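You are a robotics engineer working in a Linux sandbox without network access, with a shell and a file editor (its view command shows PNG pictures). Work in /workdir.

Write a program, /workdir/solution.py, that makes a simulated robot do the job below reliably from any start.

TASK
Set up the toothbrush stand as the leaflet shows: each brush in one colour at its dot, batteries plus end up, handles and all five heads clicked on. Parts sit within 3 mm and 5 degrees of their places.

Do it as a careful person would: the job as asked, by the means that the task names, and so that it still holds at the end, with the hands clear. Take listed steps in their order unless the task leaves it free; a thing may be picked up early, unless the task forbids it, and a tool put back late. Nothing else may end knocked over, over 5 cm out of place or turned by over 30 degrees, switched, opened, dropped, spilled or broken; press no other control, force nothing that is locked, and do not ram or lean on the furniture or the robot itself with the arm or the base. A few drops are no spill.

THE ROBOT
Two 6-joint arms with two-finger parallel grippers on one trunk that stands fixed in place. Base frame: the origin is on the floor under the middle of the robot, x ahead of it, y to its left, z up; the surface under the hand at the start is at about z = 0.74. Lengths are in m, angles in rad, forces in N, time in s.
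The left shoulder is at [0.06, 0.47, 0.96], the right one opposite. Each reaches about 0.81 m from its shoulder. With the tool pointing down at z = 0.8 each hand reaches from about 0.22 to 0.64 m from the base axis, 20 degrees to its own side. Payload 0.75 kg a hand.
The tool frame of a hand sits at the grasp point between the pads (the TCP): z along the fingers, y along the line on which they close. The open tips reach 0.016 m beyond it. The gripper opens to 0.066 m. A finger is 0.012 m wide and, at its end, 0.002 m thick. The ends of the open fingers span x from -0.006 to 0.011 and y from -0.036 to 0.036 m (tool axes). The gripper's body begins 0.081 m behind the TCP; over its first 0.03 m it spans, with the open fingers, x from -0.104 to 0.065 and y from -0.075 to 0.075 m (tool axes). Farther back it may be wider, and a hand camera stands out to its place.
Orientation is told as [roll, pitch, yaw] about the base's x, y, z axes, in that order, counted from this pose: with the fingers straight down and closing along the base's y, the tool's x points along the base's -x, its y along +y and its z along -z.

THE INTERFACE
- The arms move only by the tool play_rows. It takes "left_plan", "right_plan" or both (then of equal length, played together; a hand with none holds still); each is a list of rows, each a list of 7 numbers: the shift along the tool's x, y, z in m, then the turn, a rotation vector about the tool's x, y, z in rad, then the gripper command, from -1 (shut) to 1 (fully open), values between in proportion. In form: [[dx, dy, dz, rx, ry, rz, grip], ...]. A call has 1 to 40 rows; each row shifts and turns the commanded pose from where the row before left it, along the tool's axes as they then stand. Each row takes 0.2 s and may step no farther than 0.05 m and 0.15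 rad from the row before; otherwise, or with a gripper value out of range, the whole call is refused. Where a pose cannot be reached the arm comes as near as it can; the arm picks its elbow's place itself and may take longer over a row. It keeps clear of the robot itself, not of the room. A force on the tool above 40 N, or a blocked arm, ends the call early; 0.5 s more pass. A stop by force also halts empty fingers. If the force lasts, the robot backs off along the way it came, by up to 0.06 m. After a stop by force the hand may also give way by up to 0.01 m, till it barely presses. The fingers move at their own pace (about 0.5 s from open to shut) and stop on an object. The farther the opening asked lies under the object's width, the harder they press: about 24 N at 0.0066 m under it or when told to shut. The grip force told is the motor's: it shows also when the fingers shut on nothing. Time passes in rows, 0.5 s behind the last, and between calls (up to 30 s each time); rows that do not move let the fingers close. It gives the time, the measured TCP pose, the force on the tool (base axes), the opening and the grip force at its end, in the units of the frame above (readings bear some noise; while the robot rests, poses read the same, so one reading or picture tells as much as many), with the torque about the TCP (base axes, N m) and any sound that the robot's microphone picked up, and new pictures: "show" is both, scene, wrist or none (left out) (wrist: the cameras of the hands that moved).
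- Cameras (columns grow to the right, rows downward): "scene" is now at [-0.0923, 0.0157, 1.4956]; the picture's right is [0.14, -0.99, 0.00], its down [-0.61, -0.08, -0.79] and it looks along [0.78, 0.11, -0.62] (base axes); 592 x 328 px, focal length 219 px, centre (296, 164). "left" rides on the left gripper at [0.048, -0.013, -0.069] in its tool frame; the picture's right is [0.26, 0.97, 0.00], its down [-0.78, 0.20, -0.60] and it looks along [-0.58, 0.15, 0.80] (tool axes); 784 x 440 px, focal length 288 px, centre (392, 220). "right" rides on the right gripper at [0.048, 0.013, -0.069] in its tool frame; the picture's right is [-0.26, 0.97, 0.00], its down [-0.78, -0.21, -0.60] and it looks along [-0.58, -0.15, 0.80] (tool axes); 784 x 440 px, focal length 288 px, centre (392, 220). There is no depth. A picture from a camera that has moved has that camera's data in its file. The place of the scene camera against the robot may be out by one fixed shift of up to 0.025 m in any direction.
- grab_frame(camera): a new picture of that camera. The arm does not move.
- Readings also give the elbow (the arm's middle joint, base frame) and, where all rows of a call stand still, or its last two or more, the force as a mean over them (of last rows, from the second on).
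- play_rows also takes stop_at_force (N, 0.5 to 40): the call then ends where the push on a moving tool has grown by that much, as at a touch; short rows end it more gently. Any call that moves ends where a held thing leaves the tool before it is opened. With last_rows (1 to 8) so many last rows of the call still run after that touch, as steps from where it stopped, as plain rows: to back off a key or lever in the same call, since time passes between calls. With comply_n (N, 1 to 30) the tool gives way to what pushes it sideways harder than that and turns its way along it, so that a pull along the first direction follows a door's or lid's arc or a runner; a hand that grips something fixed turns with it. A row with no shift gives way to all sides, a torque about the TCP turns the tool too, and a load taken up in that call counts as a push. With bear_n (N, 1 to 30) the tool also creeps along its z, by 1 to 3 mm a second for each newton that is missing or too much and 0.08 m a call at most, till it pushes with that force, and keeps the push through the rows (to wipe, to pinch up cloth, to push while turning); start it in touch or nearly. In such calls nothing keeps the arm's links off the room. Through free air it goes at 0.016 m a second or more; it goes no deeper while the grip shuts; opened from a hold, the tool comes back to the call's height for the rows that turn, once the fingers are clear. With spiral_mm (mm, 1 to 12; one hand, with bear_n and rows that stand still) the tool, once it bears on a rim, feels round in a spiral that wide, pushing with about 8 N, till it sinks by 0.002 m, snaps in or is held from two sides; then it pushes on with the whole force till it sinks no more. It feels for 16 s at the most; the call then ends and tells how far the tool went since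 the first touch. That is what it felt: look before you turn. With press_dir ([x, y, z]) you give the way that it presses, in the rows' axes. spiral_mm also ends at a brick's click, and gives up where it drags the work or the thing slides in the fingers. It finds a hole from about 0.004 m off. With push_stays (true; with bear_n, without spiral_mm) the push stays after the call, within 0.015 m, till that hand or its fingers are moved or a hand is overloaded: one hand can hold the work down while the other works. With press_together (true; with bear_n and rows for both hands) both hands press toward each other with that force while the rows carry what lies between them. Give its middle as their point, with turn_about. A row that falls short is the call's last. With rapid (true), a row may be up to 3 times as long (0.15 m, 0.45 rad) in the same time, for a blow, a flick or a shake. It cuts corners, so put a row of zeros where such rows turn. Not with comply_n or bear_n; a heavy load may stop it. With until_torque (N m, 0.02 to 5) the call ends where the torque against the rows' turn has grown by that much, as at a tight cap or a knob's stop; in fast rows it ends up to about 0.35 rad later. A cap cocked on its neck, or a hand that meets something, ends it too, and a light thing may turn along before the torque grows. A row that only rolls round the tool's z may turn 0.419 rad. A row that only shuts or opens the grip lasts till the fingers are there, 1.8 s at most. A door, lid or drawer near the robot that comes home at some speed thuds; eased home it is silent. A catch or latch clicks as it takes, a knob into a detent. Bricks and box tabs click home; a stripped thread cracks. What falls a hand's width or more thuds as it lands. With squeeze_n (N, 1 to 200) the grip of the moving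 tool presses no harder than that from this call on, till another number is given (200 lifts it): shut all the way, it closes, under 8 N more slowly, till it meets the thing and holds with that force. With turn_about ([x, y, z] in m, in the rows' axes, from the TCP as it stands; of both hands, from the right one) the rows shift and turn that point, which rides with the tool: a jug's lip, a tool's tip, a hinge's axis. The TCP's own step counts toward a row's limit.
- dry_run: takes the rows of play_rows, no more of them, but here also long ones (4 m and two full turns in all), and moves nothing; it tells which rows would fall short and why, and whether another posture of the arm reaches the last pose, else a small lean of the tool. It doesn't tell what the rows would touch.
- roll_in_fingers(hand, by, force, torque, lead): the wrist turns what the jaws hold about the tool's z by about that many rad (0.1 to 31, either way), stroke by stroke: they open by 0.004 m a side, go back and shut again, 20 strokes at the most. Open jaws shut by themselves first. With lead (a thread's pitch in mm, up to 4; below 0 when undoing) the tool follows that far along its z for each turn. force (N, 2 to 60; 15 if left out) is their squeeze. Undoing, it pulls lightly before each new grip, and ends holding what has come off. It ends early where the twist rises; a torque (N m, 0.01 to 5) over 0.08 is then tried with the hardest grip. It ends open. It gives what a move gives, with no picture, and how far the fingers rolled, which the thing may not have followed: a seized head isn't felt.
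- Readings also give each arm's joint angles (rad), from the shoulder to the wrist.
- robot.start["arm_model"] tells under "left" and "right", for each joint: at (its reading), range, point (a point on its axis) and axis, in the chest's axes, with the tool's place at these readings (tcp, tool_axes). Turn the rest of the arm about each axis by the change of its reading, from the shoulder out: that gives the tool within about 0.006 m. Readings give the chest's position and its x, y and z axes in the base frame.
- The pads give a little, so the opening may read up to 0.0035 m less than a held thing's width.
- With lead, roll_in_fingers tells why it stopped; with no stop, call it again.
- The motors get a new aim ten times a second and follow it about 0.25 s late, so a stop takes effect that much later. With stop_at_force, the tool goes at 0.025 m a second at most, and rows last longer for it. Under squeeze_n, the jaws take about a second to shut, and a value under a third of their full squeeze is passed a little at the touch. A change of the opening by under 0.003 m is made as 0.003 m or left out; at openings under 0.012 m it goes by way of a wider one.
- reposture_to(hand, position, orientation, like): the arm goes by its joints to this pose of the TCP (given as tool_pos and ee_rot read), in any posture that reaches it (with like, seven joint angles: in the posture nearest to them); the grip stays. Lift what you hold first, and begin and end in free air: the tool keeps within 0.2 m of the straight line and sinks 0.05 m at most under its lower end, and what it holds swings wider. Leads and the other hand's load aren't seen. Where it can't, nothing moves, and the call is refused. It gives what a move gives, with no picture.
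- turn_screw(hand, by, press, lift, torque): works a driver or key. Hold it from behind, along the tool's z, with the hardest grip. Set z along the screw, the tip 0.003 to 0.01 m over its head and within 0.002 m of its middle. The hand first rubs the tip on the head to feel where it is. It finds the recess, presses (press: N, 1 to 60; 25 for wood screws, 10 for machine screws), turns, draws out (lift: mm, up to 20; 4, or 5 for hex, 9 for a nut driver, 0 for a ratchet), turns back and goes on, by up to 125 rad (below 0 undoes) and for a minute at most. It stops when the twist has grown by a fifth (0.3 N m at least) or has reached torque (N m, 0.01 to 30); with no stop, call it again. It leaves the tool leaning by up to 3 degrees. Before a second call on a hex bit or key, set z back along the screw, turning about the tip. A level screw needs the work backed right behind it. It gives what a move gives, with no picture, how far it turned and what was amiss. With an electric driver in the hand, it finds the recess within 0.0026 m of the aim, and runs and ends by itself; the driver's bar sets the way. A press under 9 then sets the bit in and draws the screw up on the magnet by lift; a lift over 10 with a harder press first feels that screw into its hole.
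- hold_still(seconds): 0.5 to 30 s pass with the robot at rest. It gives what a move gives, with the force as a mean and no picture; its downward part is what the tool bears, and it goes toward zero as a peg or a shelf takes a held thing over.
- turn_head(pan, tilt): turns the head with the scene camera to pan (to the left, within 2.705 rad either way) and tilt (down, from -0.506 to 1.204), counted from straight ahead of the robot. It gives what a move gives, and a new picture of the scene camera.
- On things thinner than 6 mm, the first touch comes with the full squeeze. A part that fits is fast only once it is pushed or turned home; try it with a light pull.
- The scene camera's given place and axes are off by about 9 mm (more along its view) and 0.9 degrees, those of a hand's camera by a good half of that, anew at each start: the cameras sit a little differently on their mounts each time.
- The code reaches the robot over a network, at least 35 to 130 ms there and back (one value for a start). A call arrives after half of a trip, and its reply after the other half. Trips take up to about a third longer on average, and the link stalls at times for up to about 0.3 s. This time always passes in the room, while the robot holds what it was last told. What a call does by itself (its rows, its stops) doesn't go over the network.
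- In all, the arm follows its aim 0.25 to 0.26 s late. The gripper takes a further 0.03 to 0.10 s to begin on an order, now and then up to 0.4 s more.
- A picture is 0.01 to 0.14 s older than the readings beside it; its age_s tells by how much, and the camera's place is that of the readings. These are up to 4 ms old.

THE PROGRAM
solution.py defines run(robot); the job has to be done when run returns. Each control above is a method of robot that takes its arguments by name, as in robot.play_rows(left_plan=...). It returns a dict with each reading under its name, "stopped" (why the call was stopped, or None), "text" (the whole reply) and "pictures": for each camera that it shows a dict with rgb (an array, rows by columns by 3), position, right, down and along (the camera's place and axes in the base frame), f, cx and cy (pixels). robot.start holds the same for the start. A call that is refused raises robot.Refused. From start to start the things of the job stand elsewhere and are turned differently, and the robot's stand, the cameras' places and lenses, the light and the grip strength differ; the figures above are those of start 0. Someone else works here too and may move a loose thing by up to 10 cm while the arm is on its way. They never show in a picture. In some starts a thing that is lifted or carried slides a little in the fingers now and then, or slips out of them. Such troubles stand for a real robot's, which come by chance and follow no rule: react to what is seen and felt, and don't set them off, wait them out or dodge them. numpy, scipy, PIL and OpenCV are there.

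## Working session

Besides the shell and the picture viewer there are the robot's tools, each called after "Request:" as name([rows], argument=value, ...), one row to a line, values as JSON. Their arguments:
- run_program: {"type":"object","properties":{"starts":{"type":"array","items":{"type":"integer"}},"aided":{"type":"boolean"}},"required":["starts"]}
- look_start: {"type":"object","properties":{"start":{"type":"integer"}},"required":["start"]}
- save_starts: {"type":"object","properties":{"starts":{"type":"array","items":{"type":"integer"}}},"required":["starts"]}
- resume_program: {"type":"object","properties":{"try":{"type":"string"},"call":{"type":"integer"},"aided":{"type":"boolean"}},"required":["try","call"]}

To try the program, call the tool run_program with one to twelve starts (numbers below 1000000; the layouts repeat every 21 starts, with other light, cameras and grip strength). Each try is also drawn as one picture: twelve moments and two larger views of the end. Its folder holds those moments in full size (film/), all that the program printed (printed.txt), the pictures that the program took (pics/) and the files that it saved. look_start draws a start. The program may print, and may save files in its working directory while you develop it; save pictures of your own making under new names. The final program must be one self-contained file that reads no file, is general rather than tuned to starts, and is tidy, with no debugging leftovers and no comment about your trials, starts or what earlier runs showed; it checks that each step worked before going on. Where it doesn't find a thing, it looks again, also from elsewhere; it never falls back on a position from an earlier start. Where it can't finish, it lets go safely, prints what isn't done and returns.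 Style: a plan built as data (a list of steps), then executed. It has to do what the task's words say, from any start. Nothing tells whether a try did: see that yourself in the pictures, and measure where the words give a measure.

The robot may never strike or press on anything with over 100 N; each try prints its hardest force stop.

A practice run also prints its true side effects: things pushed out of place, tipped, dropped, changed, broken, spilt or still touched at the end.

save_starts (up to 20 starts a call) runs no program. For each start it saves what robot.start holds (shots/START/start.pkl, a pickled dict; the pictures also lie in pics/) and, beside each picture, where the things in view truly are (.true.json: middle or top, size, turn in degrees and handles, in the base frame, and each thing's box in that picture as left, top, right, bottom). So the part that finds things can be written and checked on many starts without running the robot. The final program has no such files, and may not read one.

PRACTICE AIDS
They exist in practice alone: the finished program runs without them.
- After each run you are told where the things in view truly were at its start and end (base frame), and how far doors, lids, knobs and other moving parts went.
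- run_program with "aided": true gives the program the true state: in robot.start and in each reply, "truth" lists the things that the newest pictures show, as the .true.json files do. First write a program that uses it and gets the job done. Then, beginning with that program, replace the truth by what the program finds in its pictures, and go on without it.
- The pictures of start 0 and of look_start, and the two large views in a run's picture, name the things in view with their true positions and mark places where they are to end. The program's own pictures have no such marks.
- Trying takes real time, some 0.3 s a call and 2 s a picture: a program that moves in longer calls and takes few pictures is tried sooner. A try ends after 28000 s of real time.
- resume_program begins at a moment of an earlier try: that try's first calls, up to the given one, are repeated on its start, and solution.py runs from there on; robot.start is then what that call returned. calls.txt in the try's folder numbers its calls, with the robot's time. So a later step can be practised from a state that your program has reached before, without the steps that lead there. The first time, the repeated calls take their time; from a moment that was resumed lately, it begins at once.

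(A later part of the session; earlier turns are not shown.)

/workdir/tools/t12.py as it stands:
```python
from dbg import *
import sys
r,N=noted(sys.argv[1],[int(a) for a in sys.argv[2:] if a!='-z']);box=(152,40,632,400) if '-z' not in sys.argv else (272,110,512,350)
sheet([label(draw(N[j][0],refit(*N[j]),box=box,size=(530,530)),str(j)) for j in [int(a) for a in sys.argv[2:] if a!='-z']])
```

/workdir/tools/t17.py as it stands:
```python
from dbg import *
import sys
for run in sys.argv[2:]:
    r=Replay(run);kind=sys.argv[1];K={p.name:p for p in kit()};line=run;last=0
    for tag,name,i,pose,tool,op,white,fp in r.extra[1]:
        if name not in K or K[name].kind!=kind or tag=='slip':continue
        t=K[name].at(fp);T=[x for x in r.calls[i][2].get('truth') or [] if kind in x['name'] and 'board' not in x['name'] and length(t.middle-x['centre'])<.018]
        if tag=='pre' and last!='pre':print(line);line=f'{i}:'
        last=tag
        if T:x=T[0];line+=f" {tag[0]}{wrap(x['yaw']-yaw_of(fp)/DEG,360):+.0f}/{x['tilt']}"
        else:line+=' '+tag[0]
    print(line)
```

```bash
cd /workdir; cat src/80_work.py src/75_plan.py
```

```text
# ------------------------------------------------------------ handling parts

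HOVER = 4 * MM
LEAD = 2.5 * MM
STALLED = 4.5 * MM
# Offsets of the aim, in mm along the tool's x and y, for one try after another.
AIMS = [(0, 0), (0, 0), (1.2, 0), (-1.2, 0), (0, 1.2), (0, -1.2)]


class Lost(Trouble):
    """A thing is not where the map has it."""

    def __init__(self, thing, where):
        super().__init__(f"the {thing.name} is not where it was")
        self.thing, self.where = thing, where


def steadied(prior, pose, axis, spread):
    """A prior that also holds the turn about one of a pose's axes to a spread (degrees)."""
    return prior + np.outer(*[np.r_[0, 0, 0, pose[:3, axis]] / (spread * DEG)] * 2)


def straightened(pose, point):
    """The pose set upright about one of its own points."""
    straight = level(0, 0, 0, yaw_of(pose))
    return shifted(straight, carry(pose, point) - carry(straight, point))


def guesses(pose, spread, way):
    """Poses and reaches (pixels) to start fits from, for a doubt (mm) mostly along a way."""
    return [(pose, 4), (pose, 2 * spread + 3), (pose, 4 * spread + 4),
            *((shifted(pose, unit(way) * sign * spread * MM), spread + 4) for sign in (-1, 1))]


def swung(pose, point, rotation):
    """The pose turned about a point, by a rotation vector."""
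    return frame(point, turn(rotation)) @ shifted(pose, -point)


def in_the_fingers(part, tool, looseness=1):
    """The prior for a part that is pinched, and so turns about the pinch."""
    lever = np.eye(6)
    lever[:3, 3:] = np.cross(np.eye(3), part.pose[:3, 3] - carry(tool, PINCH)).T
    tilts = (2.5, 4, 2.5) if part.kind == "head" else (1.2, 4, 1.5)
    prior = lever.T @ doubt((2, 1, 2.5), tilts, tool) @ lever / looseness ** 2
    return steadied(prior, part.pose, 2, 0.1) if part.kind in ("handle", "head") else prior


def height_over(hand, home):
    return hand.tool[2, 3] - home[2, 3]


class Fitter:
    """The skills of one pick and one placement."""

    def __init__(self, place, eyes):
        self.place, self.eyes = place, eyes
        self.drift = np.eye(4)

    def sight(self, part, view, spread, facing=False):
        """Puts a part on the map where a close view shows it."""
        place, board = self.place, part.carrier
        twist = 0.1 if (board or part.kind == "handle") and not facing else 6
        if board and spread > 1.5:
            found = track(board, view, doubt(spread, (0.4, 0.4, 2)),
                          guesses(board.pose, spread, view.eye - part.middle),
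                          place.things(board), place.riders(board))
            NOTE("board", board, view, found, step_between(board.pose, found.pose))
            if found.match < 0.4:
                raise Lost(board, board.middle)
            place.put(board, straightened(found.pose, part.seat[:3, 3]))
            spread = 1.2
        prior = doubt(spread, (0.7, 0.7, twist) if part.upright else 4)
        found = track(part, view, prior, guesses(part.pose, spread, view.eye - part.middle),
                      place.things(part))
        NOTE("pre", part, view, found, step_between(part.pose, found.pose))
        if found.merit(part) < 0.33 or found.count < 15:
            raise Lost(part, part.middle)
        pose = found.pose
        if part.kind in ROUND:
            pose = pose @ level(0, 0, 0, yaw_of(invert(pose) @ part.pose))
        part.pose = straightened(pose, part.shape.middle) if part.upright else pose

    def face(self, part):
        """Looks at a handle's button or a flat of the tube, to be sure how it is turned."""
        place, point, options = self.place, carry(part.pose, Z * 0.055), []
        for hand in place.hands:
            for tool in place.viewpoints(hand, point, (0.16, 0.19, 0.23), TABLE + 0.09,
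                                         tilts=range(12, 49, 12)):
                eye = (tool @ hand.mount)[:3, 3]
                angle = angle_between(eye - point, -part.pose[:3, 1])
                angle = min(angle, np.pi - angle) if part.kind == "tube" else angle
                if angle < 65 * DEG and not hidden(point + AROUND, eye, place.things(part)).any():
                    options.append((angle + 3 * length(eye - point) + 0.3 * hand.parked, hand, tool))
        if options:
            view = place.look_from(*min(options, key=lambda option: option[0])[1:])
            self.sight(part, view, 6, facing=True)
            if part.kind == "tube":
                self.eyes.read_tube(part, [view])
                print(" inks", part.inks)

    def roomy(self, width, tool, part):
        """The jaws' opening for going round a part: wide, as far as its neighbours allow."""
        tools = np.array([tool @ frame(-Z * back) for back in (0, 0.015, 0.03)])
        openings = np.minimum(width + 2 * JAW_MARGIN + np.array([8, 4, 0]) * MM, FULL_OPEN)
        return next((opening for opening in openings if self.place.clearance(
            tools, gripper_balls(opening), self.place.things(part)).min() > 5 * MM), openings[-1])

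    def reach_for(self, part, move):
        """Brings the open fingers round a part, steering by camera."""
        place, hand = self.place, move.hand
        back = frame(-Z * stand_off(part, move.grasp))
        hand.jaw = FULL_OPEN
        place.travel(hand, part.pose @ move.grasp @ back @ frame(-Z * 0.01))
        for spread in (6, 2, 2):
            tool, expected = part.pose @ move.grasp, part.middle
            hand.settle(tool @ back, tool[:3, 2], 1.5 * MM, tries=2)
            self.sight(part, hand.look(), spread)
            if length(part.middle - expected) < 4 * MM:
                break
        tool = part.pose @ move.grasp
        hand.set_jaw(self.roomy(move.width, tool, part))
        hand.slide(tool @ frame(-Z * 0.008), 0.008)
        hand.learn(0.7)
        for tolerance in (1.6, 2, 2.5, 3):
            hand.slide(part.pose @ move.grasp, SLOW)
            hand.learn(0.7)
            self.sight(part, hand.look(), 1.5)
            miss = localise(hand.tool, (part.pose @ move.grasp)[:3, 3])
            print(" at", miss / MM)
            if np.all(np.abs(miss) < np.array([1, 1.25, 1]) * tolerance * MM):
                return
        raise Trouble(f"the fingers did not get round the {part.name}")

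    def pick(self, part, move):
        hand = move.hand
        self.reach_for(part, move)
        hold, before = invert(hand.tool) @ part.pose, hand.tool
        hand.set_jaw(0, SQUEEZE.get(part.kind, 200))
        print(" grip", (step_between(before, hand.tool) * 1e3).round(1), round(hand.opening / MM, 1), hand.reply[hand.side + "_finger_force"])
        if not (0.25 if part.kind == "tube" else 0.6) < hand.opening / move.width < 1.25:
            hand.set_jaw(move.width + 2 * JAW_MARGIN)
            raise Trouble(f"the fingers missed the {part.name}")
        hand.load, hand.width, hand.match, self.drift = part, hand.opening, 0.55, np.eye(4)
        if move.grip.askew:
            skew = wrap(yaw_of(move.grasp) - np.pi / 2, np.pi)
            hold = swung(hold, PINCH, skew * hold[:3, 2])
        hand.grip = hand.hold = shifted(hold, -Y * carry(hold, Z * move.grip.height * MM)[1])
        part.carrier = part.seat = None
        hand.slide(shifted(hand.goal, Z * 0.02), SLOW)
        print(" lift", hand.reply[hand.side + "_wrist_force"], step_between(hand.goal, hand.tool)[:3] / MM)
        hand.slide(shifted(hand.goal, Z * 0.02))
        if self.see_load(hand, hand.look(), 5) < 0.2:
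            raise Trouble(f"the {part.name} is held badly")

    @staticmethod
    def feel_load(hand):
        if hand.opening < 0.3 * hand.width:
            part, hand.load = hand.load, None
            part.pose = None
            raise Lost(part, carry(hand.tool, PINCH))

    def around(self, *without):
        """The things on the map, as the last view of the stand puts them."""
        return [thing.at(self.drift @ thing.pose) for thing in self.place.things(*without)]

    def see_load(self, hand, view, spread):
        """Fits the held part, which tells how it lies in the fingers; gives the fit's match."""
        self.feel_load(hand)
        part, pose = hand.load.at(view.tool @ hand.grip), view.tool @ hand.hold
        others = self.around()
        found = track(part, view, in_the_fingers(part, view.tool), guesses(pose, spread, Z), others)
        NOTE("held", part, view, found, step_between(hand.hold, invert(view.tool) @ found.pose))
        if found.match < 0.8 * hand.match:
            axes = [view.tool[:3, 1], *[pose[:3, 2]] * (part.kind in ("hood", "head"))]
            slips = [swung(pose, carry(view.tool, PINCH), axis * angle * DEG)
                     for axis in axes for angle in (-24, -12, 12, 24)]
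            slips += [shifted(pose, pose[:3, 2] * shift * MM) for shift in (-14, -7, 0, 7)]
            slipped = track(part, view, in_the_fingers(part, view.tool, 4),
                            [(slip, 10) for slip in slips], others)
            NOTE("slip", part, view, slipped, step_between(hand.hold, invert(view.tool) @ slipped.pose))
            if slipped.match > max(found.match + 0.12, 0.7 * hand.match) and slipped.count > 0.6 * found.count:
                found, hand.grip = slipped, invert(view.tool) @ slipped.pose
        if found.match > 0.25:
            hand.hold = invert(view.tool) @ found.pose
            hand.match = (hand.match + found.match) / 2
        return found.match

    def see_stand(self, view, spread, more=()):
        """Notes by how much a view shows the stand off the map."""
        stand = self.place.stand
        found = track(stand, view, doubt(2, 0.15), guesses(self.drift @ stand.pose, spread, Z),
                      [*self.around(stand), *more])
        NOTE("stand", stand, view, found, step_between(stand.pose, found.pose))
        if found.match < 0.4 and found.count > 40:
            raise Lost(stand, stand.middle)
        self.drift = found.pose @ invert(stand.pose)

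    def see_seated(self, view, part, spread, more=()):
        """Fits a part on the stand, in a view for which the stand's drift is known."""
        trial = part.at(self.drift @ part.pose)
        found = track(trial, view, doubt(spread, (0.7, 0.7, 0.1)),
                      guesses(trial.pose, max(spread), Z), [*self.around(part), *more])
        NOTE("base", part, view, found, step_between(trial.pose, found.pose))
        return found

    def aim(self, hand, base, seat, spread):
        """Looks, and gives the tool's pose that has the held part in its seat."""
        view = hand.look()
        self.see_load(hand, view, spread)
        held = hand.load.at(view.tool @ hand.hold)
        self.see_stand(view, spread, [held])
        target = (self.drift @ base.pose if base is self.place.stand
                  else self.see_seated(view, base, (1, 1, 0.4), [held]).pose) @ seat
        if held.kind in ROUND:
            target = target @ level(0, 0, 0, yaw_of(invert(target) @ held.pose))
        miss = step_between(held.pose, target)
        print(" miss", (miss[:3] / MM).round(2), (miss[3:] / DEG).round(1))
        home = target @ invert(hand.hold)
        if hand.arm.leeway(home) < -0.06:
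            raise Trouble(f"the {held.name} has slid too far in the fingers")
        return home

    @staticmethod
    def lower(hand, home, height, stride):
        """Goes down a tool pose's upright line to a height, or till it stalls."""
        while hand.goal[2, 3] > home[2, 3] + height + 0.1 * MM:
            next_height = max(height, hand.goal[2, 3] - home[2, 3] - stride)
            hand.slide(shifted(home, Z * next_height), SLOW)
            behind = hand.tool[2, 3] - hand.goal[2, 3]
            print(f"   {next_height / MM:.0f}:{(hand.tool[2, 3] - home[2, 3]) / MM:.1f}({hand.reply[hand.side + '_wrist_force'][2]:.0f})", ((hand.tool - home)[:2, 3] / MM).round(1), end="")
            if behind > STALLED:
                return False
            if behind < 0.5 * STALLED:
                hand.learn(0.5)
        return True

    def line_up(self, hand, base, seat, home, height, offset):
        """Holds the part at a height over its seat, till two looks agree on the way in."""
        for _ in range(4):
            before = home
            hand.settle(shifted(home, Z * height + offset), tolerance=0.5 * MM, tries=4)
            home = self.aim(hand, base, seat, 2)
            change = step_between(before, home)
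            if length(change[:2]) < 0.7 * MM and length(change[3:]) < 1.5 * DEG:
                break
        return home

    @staticmethod
    def press(hand, home, floor, force, strongest):
        """Feeds the part down its line, harder whenever it sticks.

        Ends at a click, at the floor or past the strongest force; true in the first two cases.
        """
        while "snap" not in hand.sounds and (height := height_over(hand, home)) > floor:
            if force > strongest or length((hand.tool - home)[:2, 3]) > 8 * MM:
                return False
            try:
                hand.push(shifted(home, Z * (height - LEAD)), -Z * force)
            except Stopped as stop:
                print(stop)
                return "snap" in hand.sounds
            print(f"   {force}N:{height_over(hand, home) / MM:.1f}({hand.reply[hand.side + '_wrist_force'][2]:.0f})", ((hand.tool - home)[:2, 3] / MM).round(1), hand.sounds, end="")
            force += 4 * (height - height_over(hand, home) < MM)
        return True

    def enter(self, hand, base, seat, home, step, offset):
        """Takes the lined-up part a little way into its fit; gives its home, or None if it jams."""
        depth, entry = step.depth * MM, step.entry * MM
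        inside = entry - max(3 * MM, entry / 6)
        if depth > entry:
            if not self.lower(hand, shifted(home, offset), entry + HOVER,
                              max(0.005, (depth - entry) / 4)):
                return None
            home = self.aim(hand, base, seat, 1.5)
        hand.sounds = ""
        self.lower(hand, shifted(home, offset), entry, 0.003)
        self.press(hand, shifted(home, offset), inside, 0, 8)
        print()
        home = self.aim(hand, base, seat, 1.5)
        if height_over(hand, home) < inside + MM:
            return home
        foot, target = ((tool @ hand.hold)[:2, 3] for tool in (hand.tool, home))
        if length(foot - target) < 1.5 * MM and self.press(hand, home, inside, 4, 16 if step.clicks else 8):
            return home
        return None

    def drive_home(self, hand, base, seat, home, step):
        """Pushes the part all the way into its seat; tells whether it got there."""
        for strongest in (8, 12, 20):
            if step.clicks:
                self.press(hand, home, -0.012, 4, 32)
            elif self.press(hand, home, 2 * MM, 0, strongest):
                self.press(hand, home, -4 * MM, 4, 4)
            print()
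            hand.relax()
            home = self.aim(hand, base, seat, 2)
            if "snap" in hand.sounds if step.clicks else height_over(hand, home) < 2 * MM:
                return True
            print("NOT HOME")
            if height_over(hand, home) > max(0.7 * step.entry * MM, 8 * MM):
                break
        return False

    def insert(self, hand, base, step, goal):
        """Steers the held part into its seat, trying again where it jams.

        False if it is in, but would not click.
        """
        seat, hover = invert(base.pose) @ goal, step.depth * MM + HOVER
        home, self.drift = goal @ invert(hand.hold), np.eye(4)
        self.place.travel(hand, shifted(home, Z * (hover + 0.02)))
        hand.settle(shifted(home, Z * (hover + 0.012)), tolerance=3 * MM, tries=2)
        home = self.aim(hand, base, seat, 5)
        for x, y in AIMS:
            offset = home[:3, :2] @ [x, y] * [MM, MM, 0]
            home = self.line_up(hand, base, seat, home, hover, offset)
            entered = self.enter(hand, base, seat, home, step, offset)
            if entered is not None:
                if self.drive_home(hand, base, seat, entered, step):
                    return True
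                if step.clicks and height_over(hand, entered) < 4 * MM:
                    return False
            print("AGAIN")
            hand.relax()
            hand.slide(shifted(home, Z * (hover + 0.005)), SLOW)
        raise Trouble(f"the {hand.load.name} did not go in")

    def set_down(self, hand, goal):
        self.place.travel(hand, shifted(goal @ invert(hand.hold), Z * 0.025))
        self.see_load(hand, hand.look(), 4)
        home, part = goal @ invert(hand.hold), hand.load
        hand.settle(shifted(home, Z * 0.01), tolerance=2 * MM)
        self.lower(hand, home, 3 * MM, 0.003)
        hand.sounds = ""
        self.press(hand, home, -0.012, 0, 4)
        print()
        hand.relax()
        self.release(hand)
        if part.upright:
            part.pose = level(*part.pose[:3, 3], yaw_of(part.pose))

    @staticmethod
    def release(hand):
        part, back = hand.load, frame(-Z * stand_off(hand.load, invert(hand.hold)))
        part.pose, hand.load = hand.tool @ hand.hold, None
        hand.set_jaw(hand.width + 2 * JAW_MARGIN)
        hand.slide(hand.goal @ back, 0.008)

    def sits(self, part, view):
        """Tells whether a view shows a part in its seat."""
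        self.see_stand(view, 2)
        found = self.see_seated(view, part, (2, 2, 2))
        miss = part.at(found.pose).middle - carry(self.drift, part.middle)
        print(" sits", part.name, round(found.match, 2), round(found.merit(part), 2), miss / MM)
        return found.merit(part) > 0.35 and length(miss) < 3 * MM

    def check(self, hand, part):
        """Makes sure that a part stayed in its seat when the fingers left it."""
        if not self.sits(part, hand.look()):
            print("DOUBT")
            tools = self.place.viewpoints(hand, part.middle, (0.18, 0.22))
            if not any(self.sits(part, self.place.look_from(hand, tool))
                       for tool in tools[::len(tools) // 3 + 1]):
                raise Lost(part, part.middle)

    def pull_stand(self, hand, grasp, wall, poses):
        """Pinches a wall of the stand and pulls it through some poses."""
        place, width = self.place, wall[3] * MM
        hand.jaw, self.drift = width + 2 * WALL_MARGIN, np.eye(4)
        place.travel(hand, shifted(poses[0] @ grasp, Z * 0.03))
        hand.settle(shifted(poses[0] @ grasp, Z * 0.02), tries=1)
        self.see_stand(hand.look(), 5)
        tool = self.drift @ poses[0] @ grasp
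        hand.settle(shifted(tool, Z * 0.012))
        if self.lower(hand, tool, 0, 0.004):
            hand.set_jaw(0)
        print(" pinch", hand.opening, (hand.tool - tool)[:3, 3] * 1e3)
        if abs(hand.opening - width) > 0.005:
            raise Trouble("the fingers missed the stand")
        offset = tool[:3, 3] - (poses[0] @ grasp)[:3, 3]
        try:
            hand.haul([hand.arm.joints(shifted(pose @ grasp, offset)) for pose in poses[1:]])
            print(" dragged", hand.opening, step_between(hand.goal, hand.tool) * 1e3, hand.reply[hand.side + "_wrist_force"])
        finally:
            hand.relax()
            end = hand.tool @ invert(grasp)
            place.put(place.stand, level(*end[:2, 3], TABLE, yaw_of(end)))
            hand.set_jaw(width + WALL_MARGIN)
            hand.slide(shifted(hand.goal, Z * 0.04), 0.008)


# ----------------------------------------------------------------- the plan

@dataclass
class Step:
    """One part onto its base (the stand, or the last part of a kind in that socket).

    Heights are in mm: z is that of the part's foot on the base; it has to come
    from higher by depth, and its fit is close over the last entry of that.
    """
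    kind: str
    socket: str
    base: str
    z: float
    depth: float
    entry: float
    clicks: bool = False
    y: float = 0

    @property
    def seat(self):
        x = SOCKET_X[self.socket] if self.base == "stand" else 0
        return level(x * MM, self.y * MM, self.z * MM)


PLAN = [*(Step("case", colour, "stand", 10, 17, 17) for colour in COLOURS),
        *(Step("battery", colour, "case", 8, 36, 36) for colour in COLOURS),
        *(Step("handle", colour, "case", 36, 22, 8, clicks=True) for colour in COLOURS),
        *(Step("ring", colour, "handle", 82, 26, 7) for colour in COLOURS),
        *(Step("head", colour, "handle", 90, 18, 18, clicks=True) for colour in COLOURS),
        *(Step("head", "hood", "stand", 22, 16.5, 16.5, clicks=True, y=y) for y in (PEG_Y, -PEG_Y)),
        Step("hood", "hood", "stand", 22, 72, 5),
        Step("tube", "tube", "stand", 16, 11, 11),
        Step("cup", "cup", "stand", 20, 7, 7)]


def finished(stand):
    """Each step's part as it will stand in the end."""
    parts, tops, result = kit(), {}, []
    for step in PLAN:
        part = next(part for part in parts if part.kind == step.kind and part.pose is None)
        part.pose = tops.get((step.base, step.socket), stand.pose) @ step.seat
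        tops[step.kind, step.socket] = part.pose
        result.append(part)
    return result
```

```bash
cd /workdir; cat src/78_slide.py src/90_job.py; cat build.py tools/x_log.py tools/x5.py
```

```text
# --------------------------------------------------------- sliding the stand

# Walls of the stand that the jaws can pinch: x, y, the tool's azimuth, width
# and how deep the fingertips go (mm and degrees).
WALLS = [(-128, 0, 90, 32, 8), (-17.5, 0, 90, 31, 8), (181.4, 0, 90, 18, 6),
         (146, 34.6, 0, 16.5, 6), (146, -34.6, 0, 16.5, 6)]
WALL_MARGIN = 8 * MM
FRICTION_RADIUS = 0.14
STRIDE = 0.02


@dataclass
class Drag:
    """Strokes that slide the stand, each as (wall, its poses on the way)."""
    cost: float
    end: np.ndarray
    strokes: list
    swept: frozenset


def levels(places):
    """Poses on the table for rows of (x, y, yaw)."""
    poses = np.zeros((*places.shape[:-1], 4, 4)) + np.eye(4)
    cos, sin = np.cos(places[..., 2]), np.sin(places[..., 2])
    poses[..., :2, :2] = np.stack([cos, -sin, sin, cos], -1).reshape(*cos.shape, 2, 2)
    poses[..., :2, 3], poses[..., 2, 3] = places[..., :2], TABLE
    return poses


def wall_grasps(wall):
    x, y, azimuth, _, depth = wall
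    return np.array([tool_pose(np.array([x, y, STAND_TOP - depth + 2.5 * np.sin(tilt * DEG)]) * MM,
                               (azimuth + flip) * DEG, tilt * DEG) @ frame(-FINGERTIP)
                     for tilt in (12, 0, 24) for flip in (0, 180)])


class Slider:
    """Finds where the stand has to be for the hands to do all steps, and a way there."""

    def __init__(self, place):
        self.place, self.rated = place, {}
        self.grasps = {part.kind: Grasps(place, part) for part in kit()}

    def stretch(self, pose):
        """A quick measure of how far the arms have to reach with the stand in a pose."""
        far = {name: [length(carry(pose, X * x * MM)[:2] - hand.arm.shoulder[:2])
                      for hand in self.place.hands] for name, x in SOCKET_X.items()}
        over = [min(far["tube"]) - 0.58, min(far["cup"]) - 0.62, min(far["hood"]) - 0.58,
                *(far[colour][0] - 0.68 for colour in COLOURS),
                *(far[colour][1] - 0.69 for colour in COLOURS)]
        return 12 * np.maximum(over, 0).sum()

    def trouble(self, pose):
        """What the steps would cost beyond the usual with the stand in a pose."""
        stand = self.place.stand.at(pose)
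        parts, total = finished(stand), 0
        fixtures = [stand, *(thing for thing in self.place.things() if thing.kind == "leaflet")]
        for number in (18, 17, 19, 16, 12, 14, 0, 2, 6, 8, 9, 11):
            part = parts[number]
            costs = self.grasps[part.kind].costs(part.pose, fixtures + parts[:number], True)
            costs = costs.reshape(2, -1).min(1)
            sources = [other.middle for other in self.place.things() if other.kind == part.kind]
            nearer = int(np.mean(sources, axis=0)[1] < 0.1) if sources else 0
            total += max(0, min(costs[nearer], costs.min() + RELAY.get(part.kind, 0.2)) - 0.6)
            if total > 9:
                break
        return total

    def strokes(self, drag):
        """The drags that are one straight pull on one wall longer."""
        things = self.place.things(self.place.stand)
        outlines = [carry(thing.pose, thing.shape.skin[thing.shape.skin[:, 2] < 0.05][::4]
                          if thing.upright else thing.shape.skin[::4]) for thing in things]
        ways = np.array([turn(Z * angle * DEG)[:2, 0] for angle in range(0, 360, 15)])
        for wall in WALLS:
            places, path = np.tile(drag.end, (len(ways), 1)), []
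            for _ in range(9):
                path.append(places)
                arm = levels(places)[:, :2, :2] @ np.array(wall[:2]) * MM
                spin = ((arm[:, 0] * ways[:, 1] - arm[:, 1] * ways[:, 0])
                        / (FRICTION_RADIUS ** 2 + (arm ** 2).sum(1)))
                places = places + STRIDE * np.c_[ways - spin[:, None] * arm[:, ::-1] * [-1, 1], spin]
            path = np.stack(path, 1)
            poses = levels(path)
            tools = poses[:, :, None] @ wall_grasps(wall)
            reached = np.array([hand.arm.leeway(tools.reshape(-1, 4, 4)).reshape(tools.shape[:3])
                                for hand in self.place.hands]) > 0.15
            fine = np.logical_and.accumulate(reached, axis=2)
            fine = fine.any((0, 3)) & (path[..., 0] - 0.19 * np.abs(np.cos(path[..., 2])) > 0.2)
            fine &= path[..., 0] > 0.35
            hits = []
            for thing, outline in zip(things, outlines):
                local = (outline[:, :2] - path[:, :, None, :2]) @ poses[:, :, :2, :2]
                gaps = length(np.maximum(np.abs(local) - STAND.high[:2], 0)).min(-1)
                hits.append(np.logical_or.accumulate(gaps < np.minimum(gaps[:, :1] - MM, 0.016), 1))
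                if thing.kind in ("board", "leaflet"):
                    fine &= ~hits[-1]
            for way, count in zip(*np.nonzero(np.logical_and.accumulate(fine, axis=1))):
                swept = drag.swept | {thing for thing, hit in zip(things, hits) if hit[way, count]}
                if count > 1:
                    yield Drag(drag.cost + 0.25 + 0.04 * count + 0.4 * len(swept - drag.swept),
                               path[way, count], [*drag.strokes, (wall, poses[way, :count + 1])],
                               swept)

    def hold(self, stroke, things):
        """The hand and grasp that clear the things best during a stroke, with the gap."""
        wall, poses = stroke
        best, balls = (-1, None, None), gripper_balls(wall[3] * MM + 2 * WALL_MARGIN)
        for hand, grasp in itertools.product(self.place.hands, wall_grasps(wall)):
            tools = poses @ grasp
            if hand.arm.leeway(tools).min() > 0.15:
                tools = np.array([*tools, *shifted(tools[[0, -1]], Z * 0.04)])
                gap = min(self.place.clearance(tools, balls, things, table=False).min(), 0.02)
                if gap > best[0]:
                    best = (gap, hand, grasp)
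        return best

    def plan(self):
        """The best drag of up to three strokes, which may be none."""
        stand = self.place.stand
        start = Drag(0, np.r_[stand.pose[:2, 3], yaw_of(stand.pose)], [], frozenset())
        cells, fresh = {None: start}, [start]

        def promise(drag):
            return drag.cost + self.stretch(levels(drag.end))

        for _ in range(3):
            grown = {}
            for drag in (longer for drag in fresh for longer in self.strokes(drag)):
                cell = tuple(np.round(drag.end / (0.03, 0.03, 10 * DEG)))
                if cell not in cells or drag.cost < cells[cell].cost:
                    cells[cell] = grown[cell] = drag
            fresh = sorted(grown.values(), key=promise)[:120:3]
        best, rated = (self.trouble(stand.pose) - 0.3, start), 0
        for drag in sorted(cells.values(), key=promise):
            if drag.cost >= best[0]:
                continue
            fixed = [thing for thing in self.place.things(stand) if thing not in drag.swept]
            if all(self.hold(stroke, fixed)[0] > 0.008 for stroke in drag.strokes):
                best = min(best, (drag.cost + self.trouble(levels(drag.end)), drag),
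                           key=lambda choice: choice[0])
                rated += 1
                if rated > (25 if best[0] < 6 else 80):
                    break
        self.cost = best[0]
        return best[1]


# ------------------------------------------------------------------- the job

class Job:
    """Carries out the plan."""

    def __init__(self, robot):
        self.place = Workplace(robot)
        self.eyes = Eyes(self.place)
        self.fitter = Fitter(self.place, self.eyes)
        self.tops, self.lost, self.undone, self.strokes = {}, [], [], 0
        self.faults = (Trouble, ValueError, robot.Refused)

    def spots(self, part, avoid=()):
        """Poses on free parts of the table where a part can wait."""
        place, ground = self.place, self.eyes.table(0.02)
        points = ground.at(TABLE)[ground.open & self.eyes.on_table(ground)]
        things = [*place.things(part), *avoid]
        room = np.min([length(points[:, :2] - thing.middle[:2]) - thing.shape.high[:2].max()
                       if thing in place.parts and thing.upright
                       else thing.distance(points + Z * 0.005) for thing in things], axis=0)
        reach = np.array([length(points[:, :2] - hand.arm.shoulder[:2]) for hand in place.hands])
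        spots, room = [], room - part.shape.high[:2].max()
        for away in (reach.max(0), *np.maximum(np.abs(reach - 0.42), 0.08)):
            merit = np.where(room > 0.025, np.minimum(room, 0.1) - away, -np.inf)
            for _ in range(3):
                if merit.max() > -np.inf:
                    spots.append(level(*points[merit.argmax()]))
                    merit[length(points - spots[-1][:3, 3]) < 0.08] = -np.inf
        return spots

    def carry_out(self, part, move):
        """Makes a move that ends on the table."""
        self.fitter.pick(part, move)
        turned = 0 if part.kind in ROUND or not move.grip.askew else yaw_of(move.grasp @ move.hand.hold)
        self.fitter.set_down(move.hand, move.goal @ level(0, 0, 0, turned))

    def way_aside(self, part, avoid):
        """The move that puts a part out of the way, clear of some places."""
        grasps, things = Grasps(self.place, part), self.place.things(part)
        starts = grasps.costs(part.pose, things)
        move = min((grasps.join(starts, grasps.costs(spot, things), spot, range(len(AZIMUTHS)))
                    for spot in self.spots(part, avoid)), key=lambda move: move.cost)
        if move.cost == np.inf:
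            raise DeadEnd(f"the {part.name} cannot be moved out of the way")
        return move

    def in_the_way(self, part):
        """The loose parts that are worth moving to get at one."""
        grasps, things = Grasps(self.place, part), self.place.things(part)
        near = [other for other in things if other in self.place.parts and not other.seated
                and length(other.middle - part.middle) < 0.2]
        return min((group for size in range(3) for group in itertools.combinations(near, size)),
                   key=lambda group: 2 * len(group) + grasps.costs(
                       part.pose, [thing for thing in things if thing not in group]).min())

    def choose(self, parts, goal):
        """The part to move next and its moves: one of these parts, or one in their way."""
        for relay in (False, True):
            plans = [(part, Grasps(self.place, part).plan(goal, self.spots(part) if relay else []))
                     for part in parts]
            part, moves = min(plans, key=lambda plan: sum(move.cost for move in plan[1]))
            if moves[0].cost < 4 and not relay:
                return part, moves
        if moves[0].cost > 4:
            for other in self.in_the_way(part):
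                return other, [self.way_aside(other, [other.at(part.pose), other.at(other.pose)])]
        if sum(move.cost for move in moves) == np.inf:
            raise DeadEnd(f"no way to bring the {part.name} to its place")
        return part, moves

    def put_down(self, hand):
        """Sets whatever a hand holds on a free spot: upright if it can, else as it is held."""
        place, part = self.place, hand.load
        held = frame(rotation=(hand.tool @ hand.hold)[:3, :3])
        held = shifted(held, -Z * carry(held, part.shape.skin)[:, 2].min())
        for rest in (np.eye(4), held):
            goals = np.array([spot @ level(0, 0, 0, azimuth) @ rest
                              for spot in self.spots(part) for azimuth in AZIMUTHS])
            tools = goals @ invert(hand.hold)
            gaps = place.clearance(tools, gripper_balls(hand.width + 2 * JAW_MARGIN), place.things())
            merit = np.where(gaps > 0, np.minimum(hand.arm.leeway(tools), 0.3 + gaps), 0)
            if merit.max() > 0.03:
                break
        self.fitter.set_down(hand, goals[merit.argmax()])

    def free_hands(self):
        """After trouble: backs the hands out, puts down what they hold and parks them."""
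        for hand in sorted(self.place.hands, key=lambda hand: hand.parked):
            if not hand.parked:
                hand.relax()
                hand.slide(shifted(hand.goal, Z * 0.04 if hand.load else -0.04 * hand.goal[:3, 2]),
                           0.006)
                if hand.load:
                    self.fitter.feel_load(hand)
                    self.put_down(hand)
                self.place.park(hand)
        return True

    def keep_at(self, action, *arguments):
        """Does something, tidying up and trying again when it goes wrong."""
        failures = []
        while len(failures) < 6:
            try:
                if failures or any(hand.load for hand in self.place.hands):
                    self.free_hands()
                while self.lost:
                    self.eyes.search(self.lost[-1].thing, self.lost.pop().where)
                while not action(*arguments):
                    pass
                return
            except self.faults as trouble:
                print("TROUBLE", repr(trouble), len(self.place.robot.calls))
                failures.append(trouble)
                if isinstance(trouble, DeadEnd):
                    break
                if isinstance(trouble, Lost):
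                    self.lost.append(trouble)
        raise failures[-1]

    def slide_stand(self):
        """Makes one stroke of sliding the stand; true if none is needed."""
        place, slider = self.place, Slider(self.place)
        drag = slider.plan()
        print("drag", round(slider.cost, 1), drag.end / [1, 1, DEG], [(s[0][:2], len(s[1])) for s in drag.strokes], [t.name for t in drag.swept])
        self.strokes += 1
        if not drag.strokes or self.strokes > 8:
            return True
        lane = [place.stand.at(pose) for _, poses in drag.strokes for pose in poses]
        for part in drag.swept:
            self.carry_out(part, self.way_aside(part, lane))
        _, hand, grasp = slider.hold(drag.strokes[0], place.things(place.stand))
        self.lost.append(Lost(place.stand, None))
        self.fitter.pull_stand(hand, grasp, *drag.strokes[0])
        self.eyes.search(self.lost.pop().thing, None)
        print(" found", place.stand.pose[:2, 3], yaw_of(place.stand.pose) / DEG)
        return False

    def do(self, step):
        """Brings a step's part one move nearer to its seat; true once it sits there."""
        place, fitter = self.place, self.fitter
        base = place.stand if step.base == "stand" else self.tops.get((step.base, step.socket))
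        if base is None:
            raise DeadEnd(f"its {step.base} is not in place")
        goal = base.pose @ step.seat
        parts = [part for part in place.parts if part.kind == step.kind and not part.seated
                 and (part.colour not in COLOURS or part.colour == step.socket)]
        if all(part.pose is None for part in parts):
            self.eyes.search(parts[0], None)
        parts = [part for part in parts if part.pose is not None]
        if step.kind in ("handle", "tube"):
            fitter.face(parts[0])
        part, moves = self.choose(parts, goal)
        print("STEP", step.kind, step.socket, part.name, [(m.hand.side, round(float(m.cost), 1), round(np.degrees(np.arccos(-m.grasp[2, 2]))), round(m.width / MM)) for m in moves], CLOCK())
        move = moves[0]
        if len(moves) > 1 or part not in parts:
            self.carry_out(part, move)
            return False
        fitter.pick(part, move)
        if not fitter.insert(move.hand, base, step, move.goal):
            self.undone.append(f"the {part.name} at the {step.socket} socket did not click")
        fitter.release(move.hand)
        part.pose, part.carrier, part.seat = goal, place.stand, invert(place.stand.pose) @ goal
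        fitter.check(move.hand, part)
        self.tops[step.kind, step.socket] = part
        TRUTH(move.hand, part, place.stand)
        return True

    def get_bearings(self):
        """Calibrates the arms and maps the table."""
        place = self.place
        for hand in place.hands:
            place.park(hand, directly=True)
        self.eyes.first_glance()
        print(self.eyes.survey(self.eyes.calibrate(), place.fixtures + place.parts), [p.name for p in place.parts if p.pose is None or not p.upright])

    def attempt(self, name, action, *arguments):
        """Keeps at something; notes it as not done if it fails for good."""
        try:
            self.keep_at(action, *arguments)
        except self.faults as trouble:
            self.undone.append(f"{name}: {trouble}")

    def run(self):
        self.get_bearings()
        self.attempt("sliding the stand", self.slide_stand)
        for step in PLAN:
            SAVE(self, step)
            self.attempt(f"{step.kind} at the {step.socket} socket", self.do, step)
        self.attempt("clearing the hands", self.free_hands)


def run(robot):
    job = Job(robot)
    try:
        job.run()
    except job.faults as trouble:
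        job.undone.append(f"the rest of the job: {trouble}")
    for line in job.undone:
        print("Not done:", line)
import glob,sys
txt=''.join(open(f).read() for f in sorted(glob.glob('/workdir/src/[0-9]*.py')))
import re
txt=re.sub(r'\n{4,}','\n\n\n',txt).rstrip()+'\n'
open('/workdir/tools/sol.py','w').write(txt)
for f in sys.argv[1:]: txt+='\n\n'+open(f).read()
open('/workdir/solution.py','w').write(txt)
print(txt.count('\n'),'lines')
import pickle as _pk, time as _tm
class Recorder:
    def __init__(s,robot):
        s._r=robot;s.start=robot.start;s.Refused=robot.Refused;s.calls=[];REC.append(s);s.shot=None
    def __getattr__(s,name):
        def call(**k):
            if len(s.calls)>CAP:raise KeyboardInterrupt
            r=getattr(s._r,name)(**k);q=dict(r,pictures={c:{a:b for a,b in p.items() if a!='rgb'} for c,p in (r.get('pictures') or {}).items()});s.calls.append((name,k,q));s.shot=len(s.calls)-1;return r
        return call
    def save(s,extra=None): _pk.dump((s.start,s.calls,(extra,NOTES)),open('log.pkl','wb'))

NOTES=[];CAP=1500
def NOTE(tag,thing,view,found,step):
    print(f'  [{REC[0].shot}]{tag} {thing.name} m{found.match:.2f}/{found.merit(thing):.2f} n{found.count}',(step[:3]*1e3).round(1),(step[3:]/DEG).round(1))
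    NOTES.append((tag,thing.name,REC[0].shot,view.pose,view.tool,view.opening,view.hand.white.copy(),found.pose))
REC=[]
def told(r,name):
    return [(t['centre'],t['yaw'],t['tilt']) for t in r.get('truth') or [] if name(t['name'])]
def TRUTH(hand,part,stand):
    T=REC[0].calls[REC[0].shot][2].get('truth') or []
    st=[t for t in T if 'stand' in t['name']]
    if not st:return
    S=level(*st[0]['centre'][:2],TABLE,st[0]['yaw']*DEG);want=localise(stand.pose,part.middle)
    c=[t for t in T if part.kind in t['name'] and 'board' not in t['name'] and (part.kind!='battery' or t['name']=='battery')]
    if not c:return
    t=min(c,key=lambda t:length(localise(S,np.array(t['centre']))-want))
    print('TRUE',t['name'],((localise(S,np.array(t['centre']))-want)*1e3).round(1),'yaw',wrap(t['yaw']-st[0]['yaw'],360),'tilt',t['tilt'],'stand',st[0]['centre'][:2],st[0]['yaw'])
def CLOCK():
    t=[c[2].get('t') for c in REC[0].calls[-5:] if c[2].get('t')]
    return f'call {len(REC[0].calls)} t{t[-1] if t else 0:.0f} cpu{_tm.process_time():.0f}'
def SAVE(job,step):
    print('MARK',PLAN.index(step),len(REC[0].calls))
_Job=Job
class Job(_Job):
    def run(s):
        try:super().run()
        finally:s.place.robot.save([(t.name,t.pose) for t in s.place.things()])
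_run=run
def run(robot):
    np.set_printoptions(precision=2,suppress=True,linewidth=190)
    try:_run(Recorder(robot))
    except KeyboardInterrupt:print('CAPPED')
    print('END',CLOCK())
```

```bash
cd /workdir; cat /tmp/e1.py; cat tools/dbg.py; cat tools/hd.py; grep -n "\.rgb\|\.map(\|\.maps" src/* tools/dbg.py tools/t12.py tools/t17.py; du -sh runs; df -h . | tail -1; free -m
```

```text
import re
def sub(f,a,b,n=1):
    s=open('/workdir/src/'+f).read();assert s.count(a)>=1,(f,a);assert n==0 or s.count(a)==n,(f,a,s.count(a));open('/workdir/src/'+f,'w').write(s.replace(a,b))
from sol import *
import json,pickle,time,glob
np.set_printoptions(precision=2,suppress=True,linewidth=190)
MOUNT0={'left':frame([0.0478,-0.0128,-0.0697],turn([-0.5436,-0.4187,1.2645])),'right':frame([0.0478,0.0128,-0.0697],turn([-0.4485,-0.5825,1.7595]))}
OFF={'left':np.array([13.93,7.22,1.53,-25.42,14.93,33.08])*1e-3,'right':np.array([30.83,-3.47,-2.36,-75.26,-20.06,29.41])*1e-3}
MO={'left':np.array([-2.41,-5.92,4.3,7.03,-4.31,1.94])*1e-3,'right':np.array([-0.03,-0.71,1.73,-1.4,-1.3,1.19])*1e-3}
SH={'left':np.array([2.08,-.99,2.4])*1e-3,'right':np.array([-.14,0,-4.87])*1e-3}
def told(d): return frame(d['position'],Rotation.from_matrix(np.array([d['right'],d['down'],d['along']]).T).as_matrix())
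def load17(n,run='010_start17'):
    h=n.split('_')[1];d=json.load(open(f'/workdir/runs/{run}/pics/{n}.json'));d['rgb']=cv2.imread(f'/workdir/runs/{run}/pics/{n}.png')[...,::-1]
    a=Arm(h);T=shifted(a.tool(a.joints(told(d)@invert(MOUNT0[h]))+OFF[h]),SH[h]);v=View(d,T@nudged(MOUNT0[h],MO[h]),np.ones(3)*195);v.hide_fingers(T,.066);v.tool=T;return v
def draw(v,fits,sc=3,box=None,pad=20,flip=True,gain=190,size=None):
    im=np.clip(v.rgb[...,::-1]*gain*1.2,0,255).astype('u1');im[v.free==0]=im[v.free==0]//2+np.array([50,0,50],'u1')
    if not isinstance(fits,list):fits=[fits]
    O=[(f,o) for f in fits for o in f.outlines if o.view is v]
    if box is None:
        u=np.vstack([v.pixels(carry(f.pose,o.points)) for f,o in O]+[np.zeros((0,2))])
        box=(0,0,im.shape[1],im.shape[0]) if not len(u) else (*np.maximum(u.min(0)-pad,0).astype(int),*np.minimum(u.max(0)+pad,im.shape[1::-1]).astype(int))
    x0,y0,x1,y1=box
    if size:sc=min(size[0]/(x1-x0),size[1]/(y1-y0))
    im=cv2.resize(im[y0:y1,x0:x1],None,fx=sc,fy=sc,interpolation=cv2.INTER_CUBIC)
    P=lambda u:tuple(np.round((u-[x0,y0]+.5)*sc-.5).astype(int))
    for f,o in O:
        u=v.pixels(carry(f.pose,o.points));e=o.misfit(f.pose)[0]
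        for a,b,w,r in zip(u,o.found,o.weight,e):
            if w>.3:cv2.line(im,P(a),P(b),(0,255,255))
            cv2.circle(im,P(a),1,(0,255,0) if w>.3 and abs(r)<1.3 else (0,0,255),-1)
    return im[::-1,::-1].copy() if flip else im
def label(im,t,y=12):
    cv2.putText(im,t,(3,y),0,.42,(0,0,0),3);cv2.putText(im,t,(3,y),0,.42,(255,255,255),1);return im
def sheet(ims,out='a',W=1600):
    rows=[[]]
    for i in ims:
        if sum(j.shape[1] for j in rows[-1])+i.shape[1]>W and rows[-1]:rows.append([])
        rows[-1].append(i)
    R=[]
    for r in rows:
        H=max(i.shape[0] for i in r);R.append(np.hstack([cv2.copyMakeBorder(i,0,H-i.shape[0],0,0,0) for i in r]))
    W=max(r.shape[1] for r in R);cv2.imwrite(f'/workdir/view/{out}.png',np.vstack([cv2.copyMakeBorder(r,0,0,0,W-r.shape[1],0) for r in R]))
class Lazy(dict):
    def __init__(s,d,f):super().__init__(d);s.f=f
    def __missing__(s,k):
        if k!='rgb':raise KeyError(k)
        return cv2.imread(s.f)[...,::-1].copy()
class Replay:
    Refused=KeyError
    def __init__(s,run):
        s.start,s.calls,s.extra=pickle.load(open(glob.glob(f'/workdir/runs/{run}/log.pkl')[0],'rb'));s.shots=[];last=s.start;s.truth={}
        F=iter(sorted(glob.glob(f'/workdir/runs/{run}/pics/*.png'),key=lambda f:int(f.split('/')[-1].split('_')[0]))[3:])
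        for i,(n,k,r) in enumerate(s.calls):
            for c,p in (r.get('pictures') or {}).items():
                if 'rgb' not in p:r['pictures'][c]=Lazy(p,next(F))
        for i,(n,k,r) in enumerate(s.calls):
            if n=='grab_frame':s.shots.append((k['camera'],last,r,i))
            else:last=r
        for r in[s.start]+[c[2] for c in s.calls]:
            for t in r.get('truth') or []:s.truth[(t['name'],tuple(t['centre']))]=t
    def grab_frame(s,camera):return s.cur
    def turn_head(s,**k):return [c[2] for c in s.calls if c[0]=='turn_head'][0]
    def view(s,w,i):
        c,last,r,_=s.shots[i];h=w.hands[c=='right'];h.reply=last;s.cur=r;return h.look()
def recal(r,n=20):
    w=Workplace(r);e=Eyes(w);e.first_glance();it=iter(range(999));lf=w.look_from
    w.look_from=lambda h,t:r.view(w,next(it));e.calibration.telling=lambda h,tools,p,c:tools[:sum(s[0]==h.side for s in r.shots[:n])]
    V=e.calibrate();return w,e,V
def report(w,r,first=True):
    out=[];T=list(r.truth.values());st=[t for t in T if 'stand' in t['name']][0];off=w.stand.pose[:2,3]-st['centre'][:2]
    for p in w.parts:
        if p.pose is None:out.append('MISSING '+p.name);continue
        c=[t for t in T if (p.kind in t['name'] and (p.colour not in COLOURS or p.colour in t['name']) and 'board' not in t['name'] and (p.kind!='battery' or t['name']=='battery'))]
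        if not c:continue
        t=min(c,key=lambda t:length(p.middle-t['centre']));d=(p.middle-t['centre']-np.r_[off,0])*1e3;dy=0 if p.kind in ROUND else wrap(yaw_of(p.pose)/DEG-t['yaw'],180 if p.kind=='hood' else 360)
        if (length(d)>7 or abs(dy)>5 or p.upright!=(t['tilt']<10)) and not(p.kind=='head' and len(c)<5 and length(d)>30):out.append(f"{p.name} {d.round()} yaw{dy:.0f} up{p.upright}")
    return out
def cached(run,n=24):
    import os
    f=f'/tmp/cal_{run}.pkl';r=Replay(run)
    if not os.path.exists(f):
        w,e,V=recal(r,n);pickle.dump((e.calibration.errors,e.calibration.places,[h.white for h in w.hands],w.leaflet.pose),open(f,'wb'))
    er,pl,wh,lf=pickle.load(open(f,'rb'));w=Workplace(r);e=Eyes(w);e.calibration.errors=er;e.calibration.places=pl;w.stand.pose=e.calibration.place;w.leaflet.pose=lf
    for h,x,a in zip(w.hands,er,wh):h.arm.offsets=x[:6].copy();h.mount=nudged(CAMERA_MOUNT[h.side],x[6:]);h.white=a
    return r,w,e,[r.view(w,i) for i in range(len(r.shots))]
def hsb(rgb):
    red,green,blue=np.moveaxis(rgb,-1,0);total=red+green+blue+0.08
    warm,yellow=(red-(green+blue)/2)/total,0.866*(green-blue)/total
    return np.stack([(np.degrees(np.arctan2(yellow,warm))+80)%360-80,np.hypot(warm,yellow),rgb.max(-1)],-1)
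def truething(w,t):
    n=t['name'];k=[p for p in w.parts if p.kind in n and (p.colour not in COLOURS or p.colour in n) and (p.kind!='battery' or n=='battery')]
    if not k or 'board' in n:return None
    p=k[0];R=level(0,0,0,t['yaw']*DEG);return p.at(shifted(R,np.array(t['centre'])-carry(R,p.shape.middle)))
class Stub:
    Refused=KeyError
    def __init__(s,n):s.start=pickle.load(open(f'/workdir/shots/{n}/start.pkl','rb'))
def truths(s):
    T={}
    for c in['scene','left','right']:
        for t in json.load(open(f'/workdir/shots/{s}/pics/000_{c}.true.json'))['things']:T[(t['name'],tuple(t['centre']))]=t
    return list(T.values())
def world(s):
    w=Workplace(Stub(s));T=truths(s);L=lambda t,z=TABLE:level(*t['centre'][:2],z,t['yaw']*DEG)
    w.stand.pose=L([t for t in T if 'stand' in t['name']][0]);w.leaflet.pose=level(.75,w.stand.pose[1,3]*.5,TABLE,-np.pi/2)
    for t in T:
        x=truething(w,t)
        if x and x.kind!='head':
            p=[p for p in w.parts if p.name==x.name and p.pose is None][0];p.pose=x.pose
            if t['tilt']>45:
                q=resting_poses(p,True)[2];p.pose=shifted(q,np.r_[t['centre'][:2],TABLE]-carry(q,p.shape.middle)*[1,1,0])
    def mid(k):
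        P=[p.pose for p in w.parts if p.kind==k and p.pose is not None];return np.mean([p[:3,3] for p in P],0),yaw_of(P[0]),len(P)
    c,y,n=mid('handle');w.handle_board.pose=level(*c[:2],TABLE,y)@level(0,-.058,0)
    c,y,n2=mid('ring');w.peg_board.pose=level(*c[:2],TABLE,y+np.pi)@level(0,.028,0)
    for h,peg in zip([p for p in w.parts if p.kind=='head'],HEAD_PEGS):h.pose=w.peg_board.pose@peg
    return w
def topview(w,S=290,txt=''):
    im=np.full((int(.75*S),int(1.35*S),3),255,'u1');px=lambda p:np.c_[(.75-p[:,1])*S,(.9-p[:,0])*S].astype(np.int32)
    for y in(.47,-.47):cv2.circle(im,tuple(px(np.array([[.06,y]]))[0].tolist()),int(.6*S),(200,200,200),1)
    C=dict(pink=(200,100,255),green=(0,160,0),blue=(255,0,0),yellow=(0,200,230),red=(0,0,255),clear=(255,200,100),wood=(150,210,230),white=(170,170,170))
    for t in w.things():
        cv2.fillConvexPoly(im,cv2.convexHull(px(carry(t.pose,t.shape.skin))),C[t.colour])
        if t.kind=='stand':
            for k,x in SOCKET_X.items():cv2.circle(im,tuple(px(carry(t.pose,np.array([[x*MM,-.015,0]])))[0].tolist()),3,C.get(k,(0,0,0)),-1)
    cv2.rectangle(im,(0,0),im.shape[1::-1],(0,0,0),1);return label(im,txt)
def describe(m):
    z=m.grasp[:3,2];T=m.goal@m.grasp
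    return f"{m.hand.side[0].upper()}{np.degrees(np.arccos(-z[2]))*(1 if m.grasp[2,0]<.01 else -1):.0f}@{np.degrees(np.arctan2(-T[0,1],T[1,1])):.0f}w{m.width*1e3:.0f}={m.cost:.1f}"
def noted(run,only=None):
    r=Replay(run);K={p.name:p for p in kit()};K.update({t.name:t for t in Workplace(r).fixtures});out={}
    for tag,name,i,pose,tool,op,white,fp in r.extra[1]:
        if only is not None and i not in only:continue
        if i not in out:
            v=View(list(r.calls[i][2]['pictures'].values())[0],pose,white);v.tool=tool;v.opening=op;v.hide_fingers(tool,op);v.reply=r.calls[i][2];out[i]=(v,[])
        out[i][1].append((tag,K[name].at(fp)))
    return r,out
def refit(v,L,reach=3):return [fit(t,[v],doubt(1e-3,1e-3),reach,[u for _,u in L]) for _,t in L]
from dbg import *
def headshape(R=6.8,front=3.4,back=-0.8,cone=-3,cr=4.2,ring=5.2,tr=1.1,tip=11,bring=2,btip=10.5,zc=65.3,body=((0,7.25),(10,7.25),(55,3.5),(60,3.5))):
    F=frame(Z*zc*MM,FRONT)
    def tuft(rad,ang,end,col):return Loft([(front,tr,col),(end,tr,col)],F@frame(turn(Z*ang*DEG)@X*rad*MM))
    return Shape(Loft([(z,r,'white') for z,r in body]),Loft([(cone,cr,'white'),(back,R,'white'),(front,R,'shade')],F),
      *[tuft(ring,a,tip,'shade') for a in range(0,360,30)],*[tuft(bring,a,btip,'shade') for a in range(0,360,72)])
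def previews():
    import os
    if os.path.exists('/tmp/pv.pkl'):return pickle.load(open('/tmp/pv.pkl','rb'))
    out=[]
    for run in('021_start30','021_start32','021_start35','019_start13'):
        r=Replay(run);n=r.extra[1];J=[a[2] for a,b,c in zip(n[1:],n[2:],n) if a[0]=='pre' and a[1]=='head' and b[0]=='held']
        B={a[2]:max([b for b in n if b[0] in('board',) and b[2]<=a[2]],key=lambda b:b[2])[2]>a[2]-12 for a in n if a[2] in J}
        r,N=noted(run,J)
        for j in J:
            v,L=N[j];v.reply=None;v.picture=None;v.maps={}
            if B[j]:out.append((run[-2:],j,v,L[0][1].pose))
    pickle.dump(out,open('/tmp/pv.pkl','wb'));return out
if __name__=='__main__':
    H=[p for p in kit() if p.kind=='head'][0];ims=[];Zs=[];Es=[]
    sh=headshape();t0=time.time()
    for run,j,v,pose in previews():
        t=replace(H,pose=pose);f=fit(t,[v],doubt((1,1,.5),(.5,.5,.1)),5,credit=.3)
        o=f.outlines[0];e=o.misfit(f.pose)[0];d=length(carry(f.pose,o.points)-v.eye);ok=(o.weight>.5)&(np.abs(o.along[:,2])>.9)&(o.points[:,2]<.058)
        Zs+=list(o.points[ok,2]*1e3);Es+=list((e*d/v.focal*1e3)[ok])
        t=replace(H,shape=sh,pose=f.pose);f=fit(t,[v],doubt((1,1,.5),(.5,.5,.1)),3,credit=.3)
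        c=v.pixels(carry(t.pose,np.array([0,-.004,.0655])));R=int(11e-3*v.focal/length(v.eye-carry(t.pose,Z*.0655)));v.free[:]=1
        ims.append(label(draw(v,f,box=(int(c[0]-R),int(c[1]-R),int(c[0]+R),int(c[1]+R)),size=(320,320),gain=300),f'{run} {j} m{f.match:.2f} n{f.count}'))
    Zs,Es=np.array(Zs),np.array(Es);print(time.time()-t0,len(ims))
    print([(z,round(float(np.median(Es[np.abs(Zs-z)<2.5])),2)) for z in range(2,58,5)]);sheet(ims[:15])
src/40_vision.py:53:        self.rgb = np.where(self.raw < CLIPPED, rgb, rgb.max(-1, keepdims=True))
src/40_vision.py:59:        self.maps = {}
src/40_vision.py:76:        if colour not in self.maps:
src/40_vision.py:77:            self.maps[colour] = likeness(cv2.GaussianBlur(self.rgb, (0, 0), 0.7), colour)
src/40_vision.py:78:        return self.maps[colour]
src/40_vision.py:95:        dark = cv2.morphologyEx((self.map("black") > 0.5).astype(np.uint8),
src/40_vision.py:166:        rgb = sum(sample(view.rgb, line + k * along[:, None]) for k in (-1, 0, 1)) / 3
src/40_vision.py:272:        total, seen = total + weight * (2 * sample(view.map(colour), pixels) - 1), seen + weight
src/65_eyes.py:304:                    rgb = sample(view.rgb, view.pixels(points))
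tools/dbg.py:13:    im=np.clip(v.rgb[...,::-1]*gain*1.2,0,255).astype('u1');im[v.free==0]=im[v.free==0]//2+np.array([50,0,50],'u1')
2.5G	runs
/dev/vda        252G  4.1G   78G   6% /
               total        used        free      shared  buff/cache   available
Mem:            3984         359        3570          13         290        3625
Swap:              0           0           0
```

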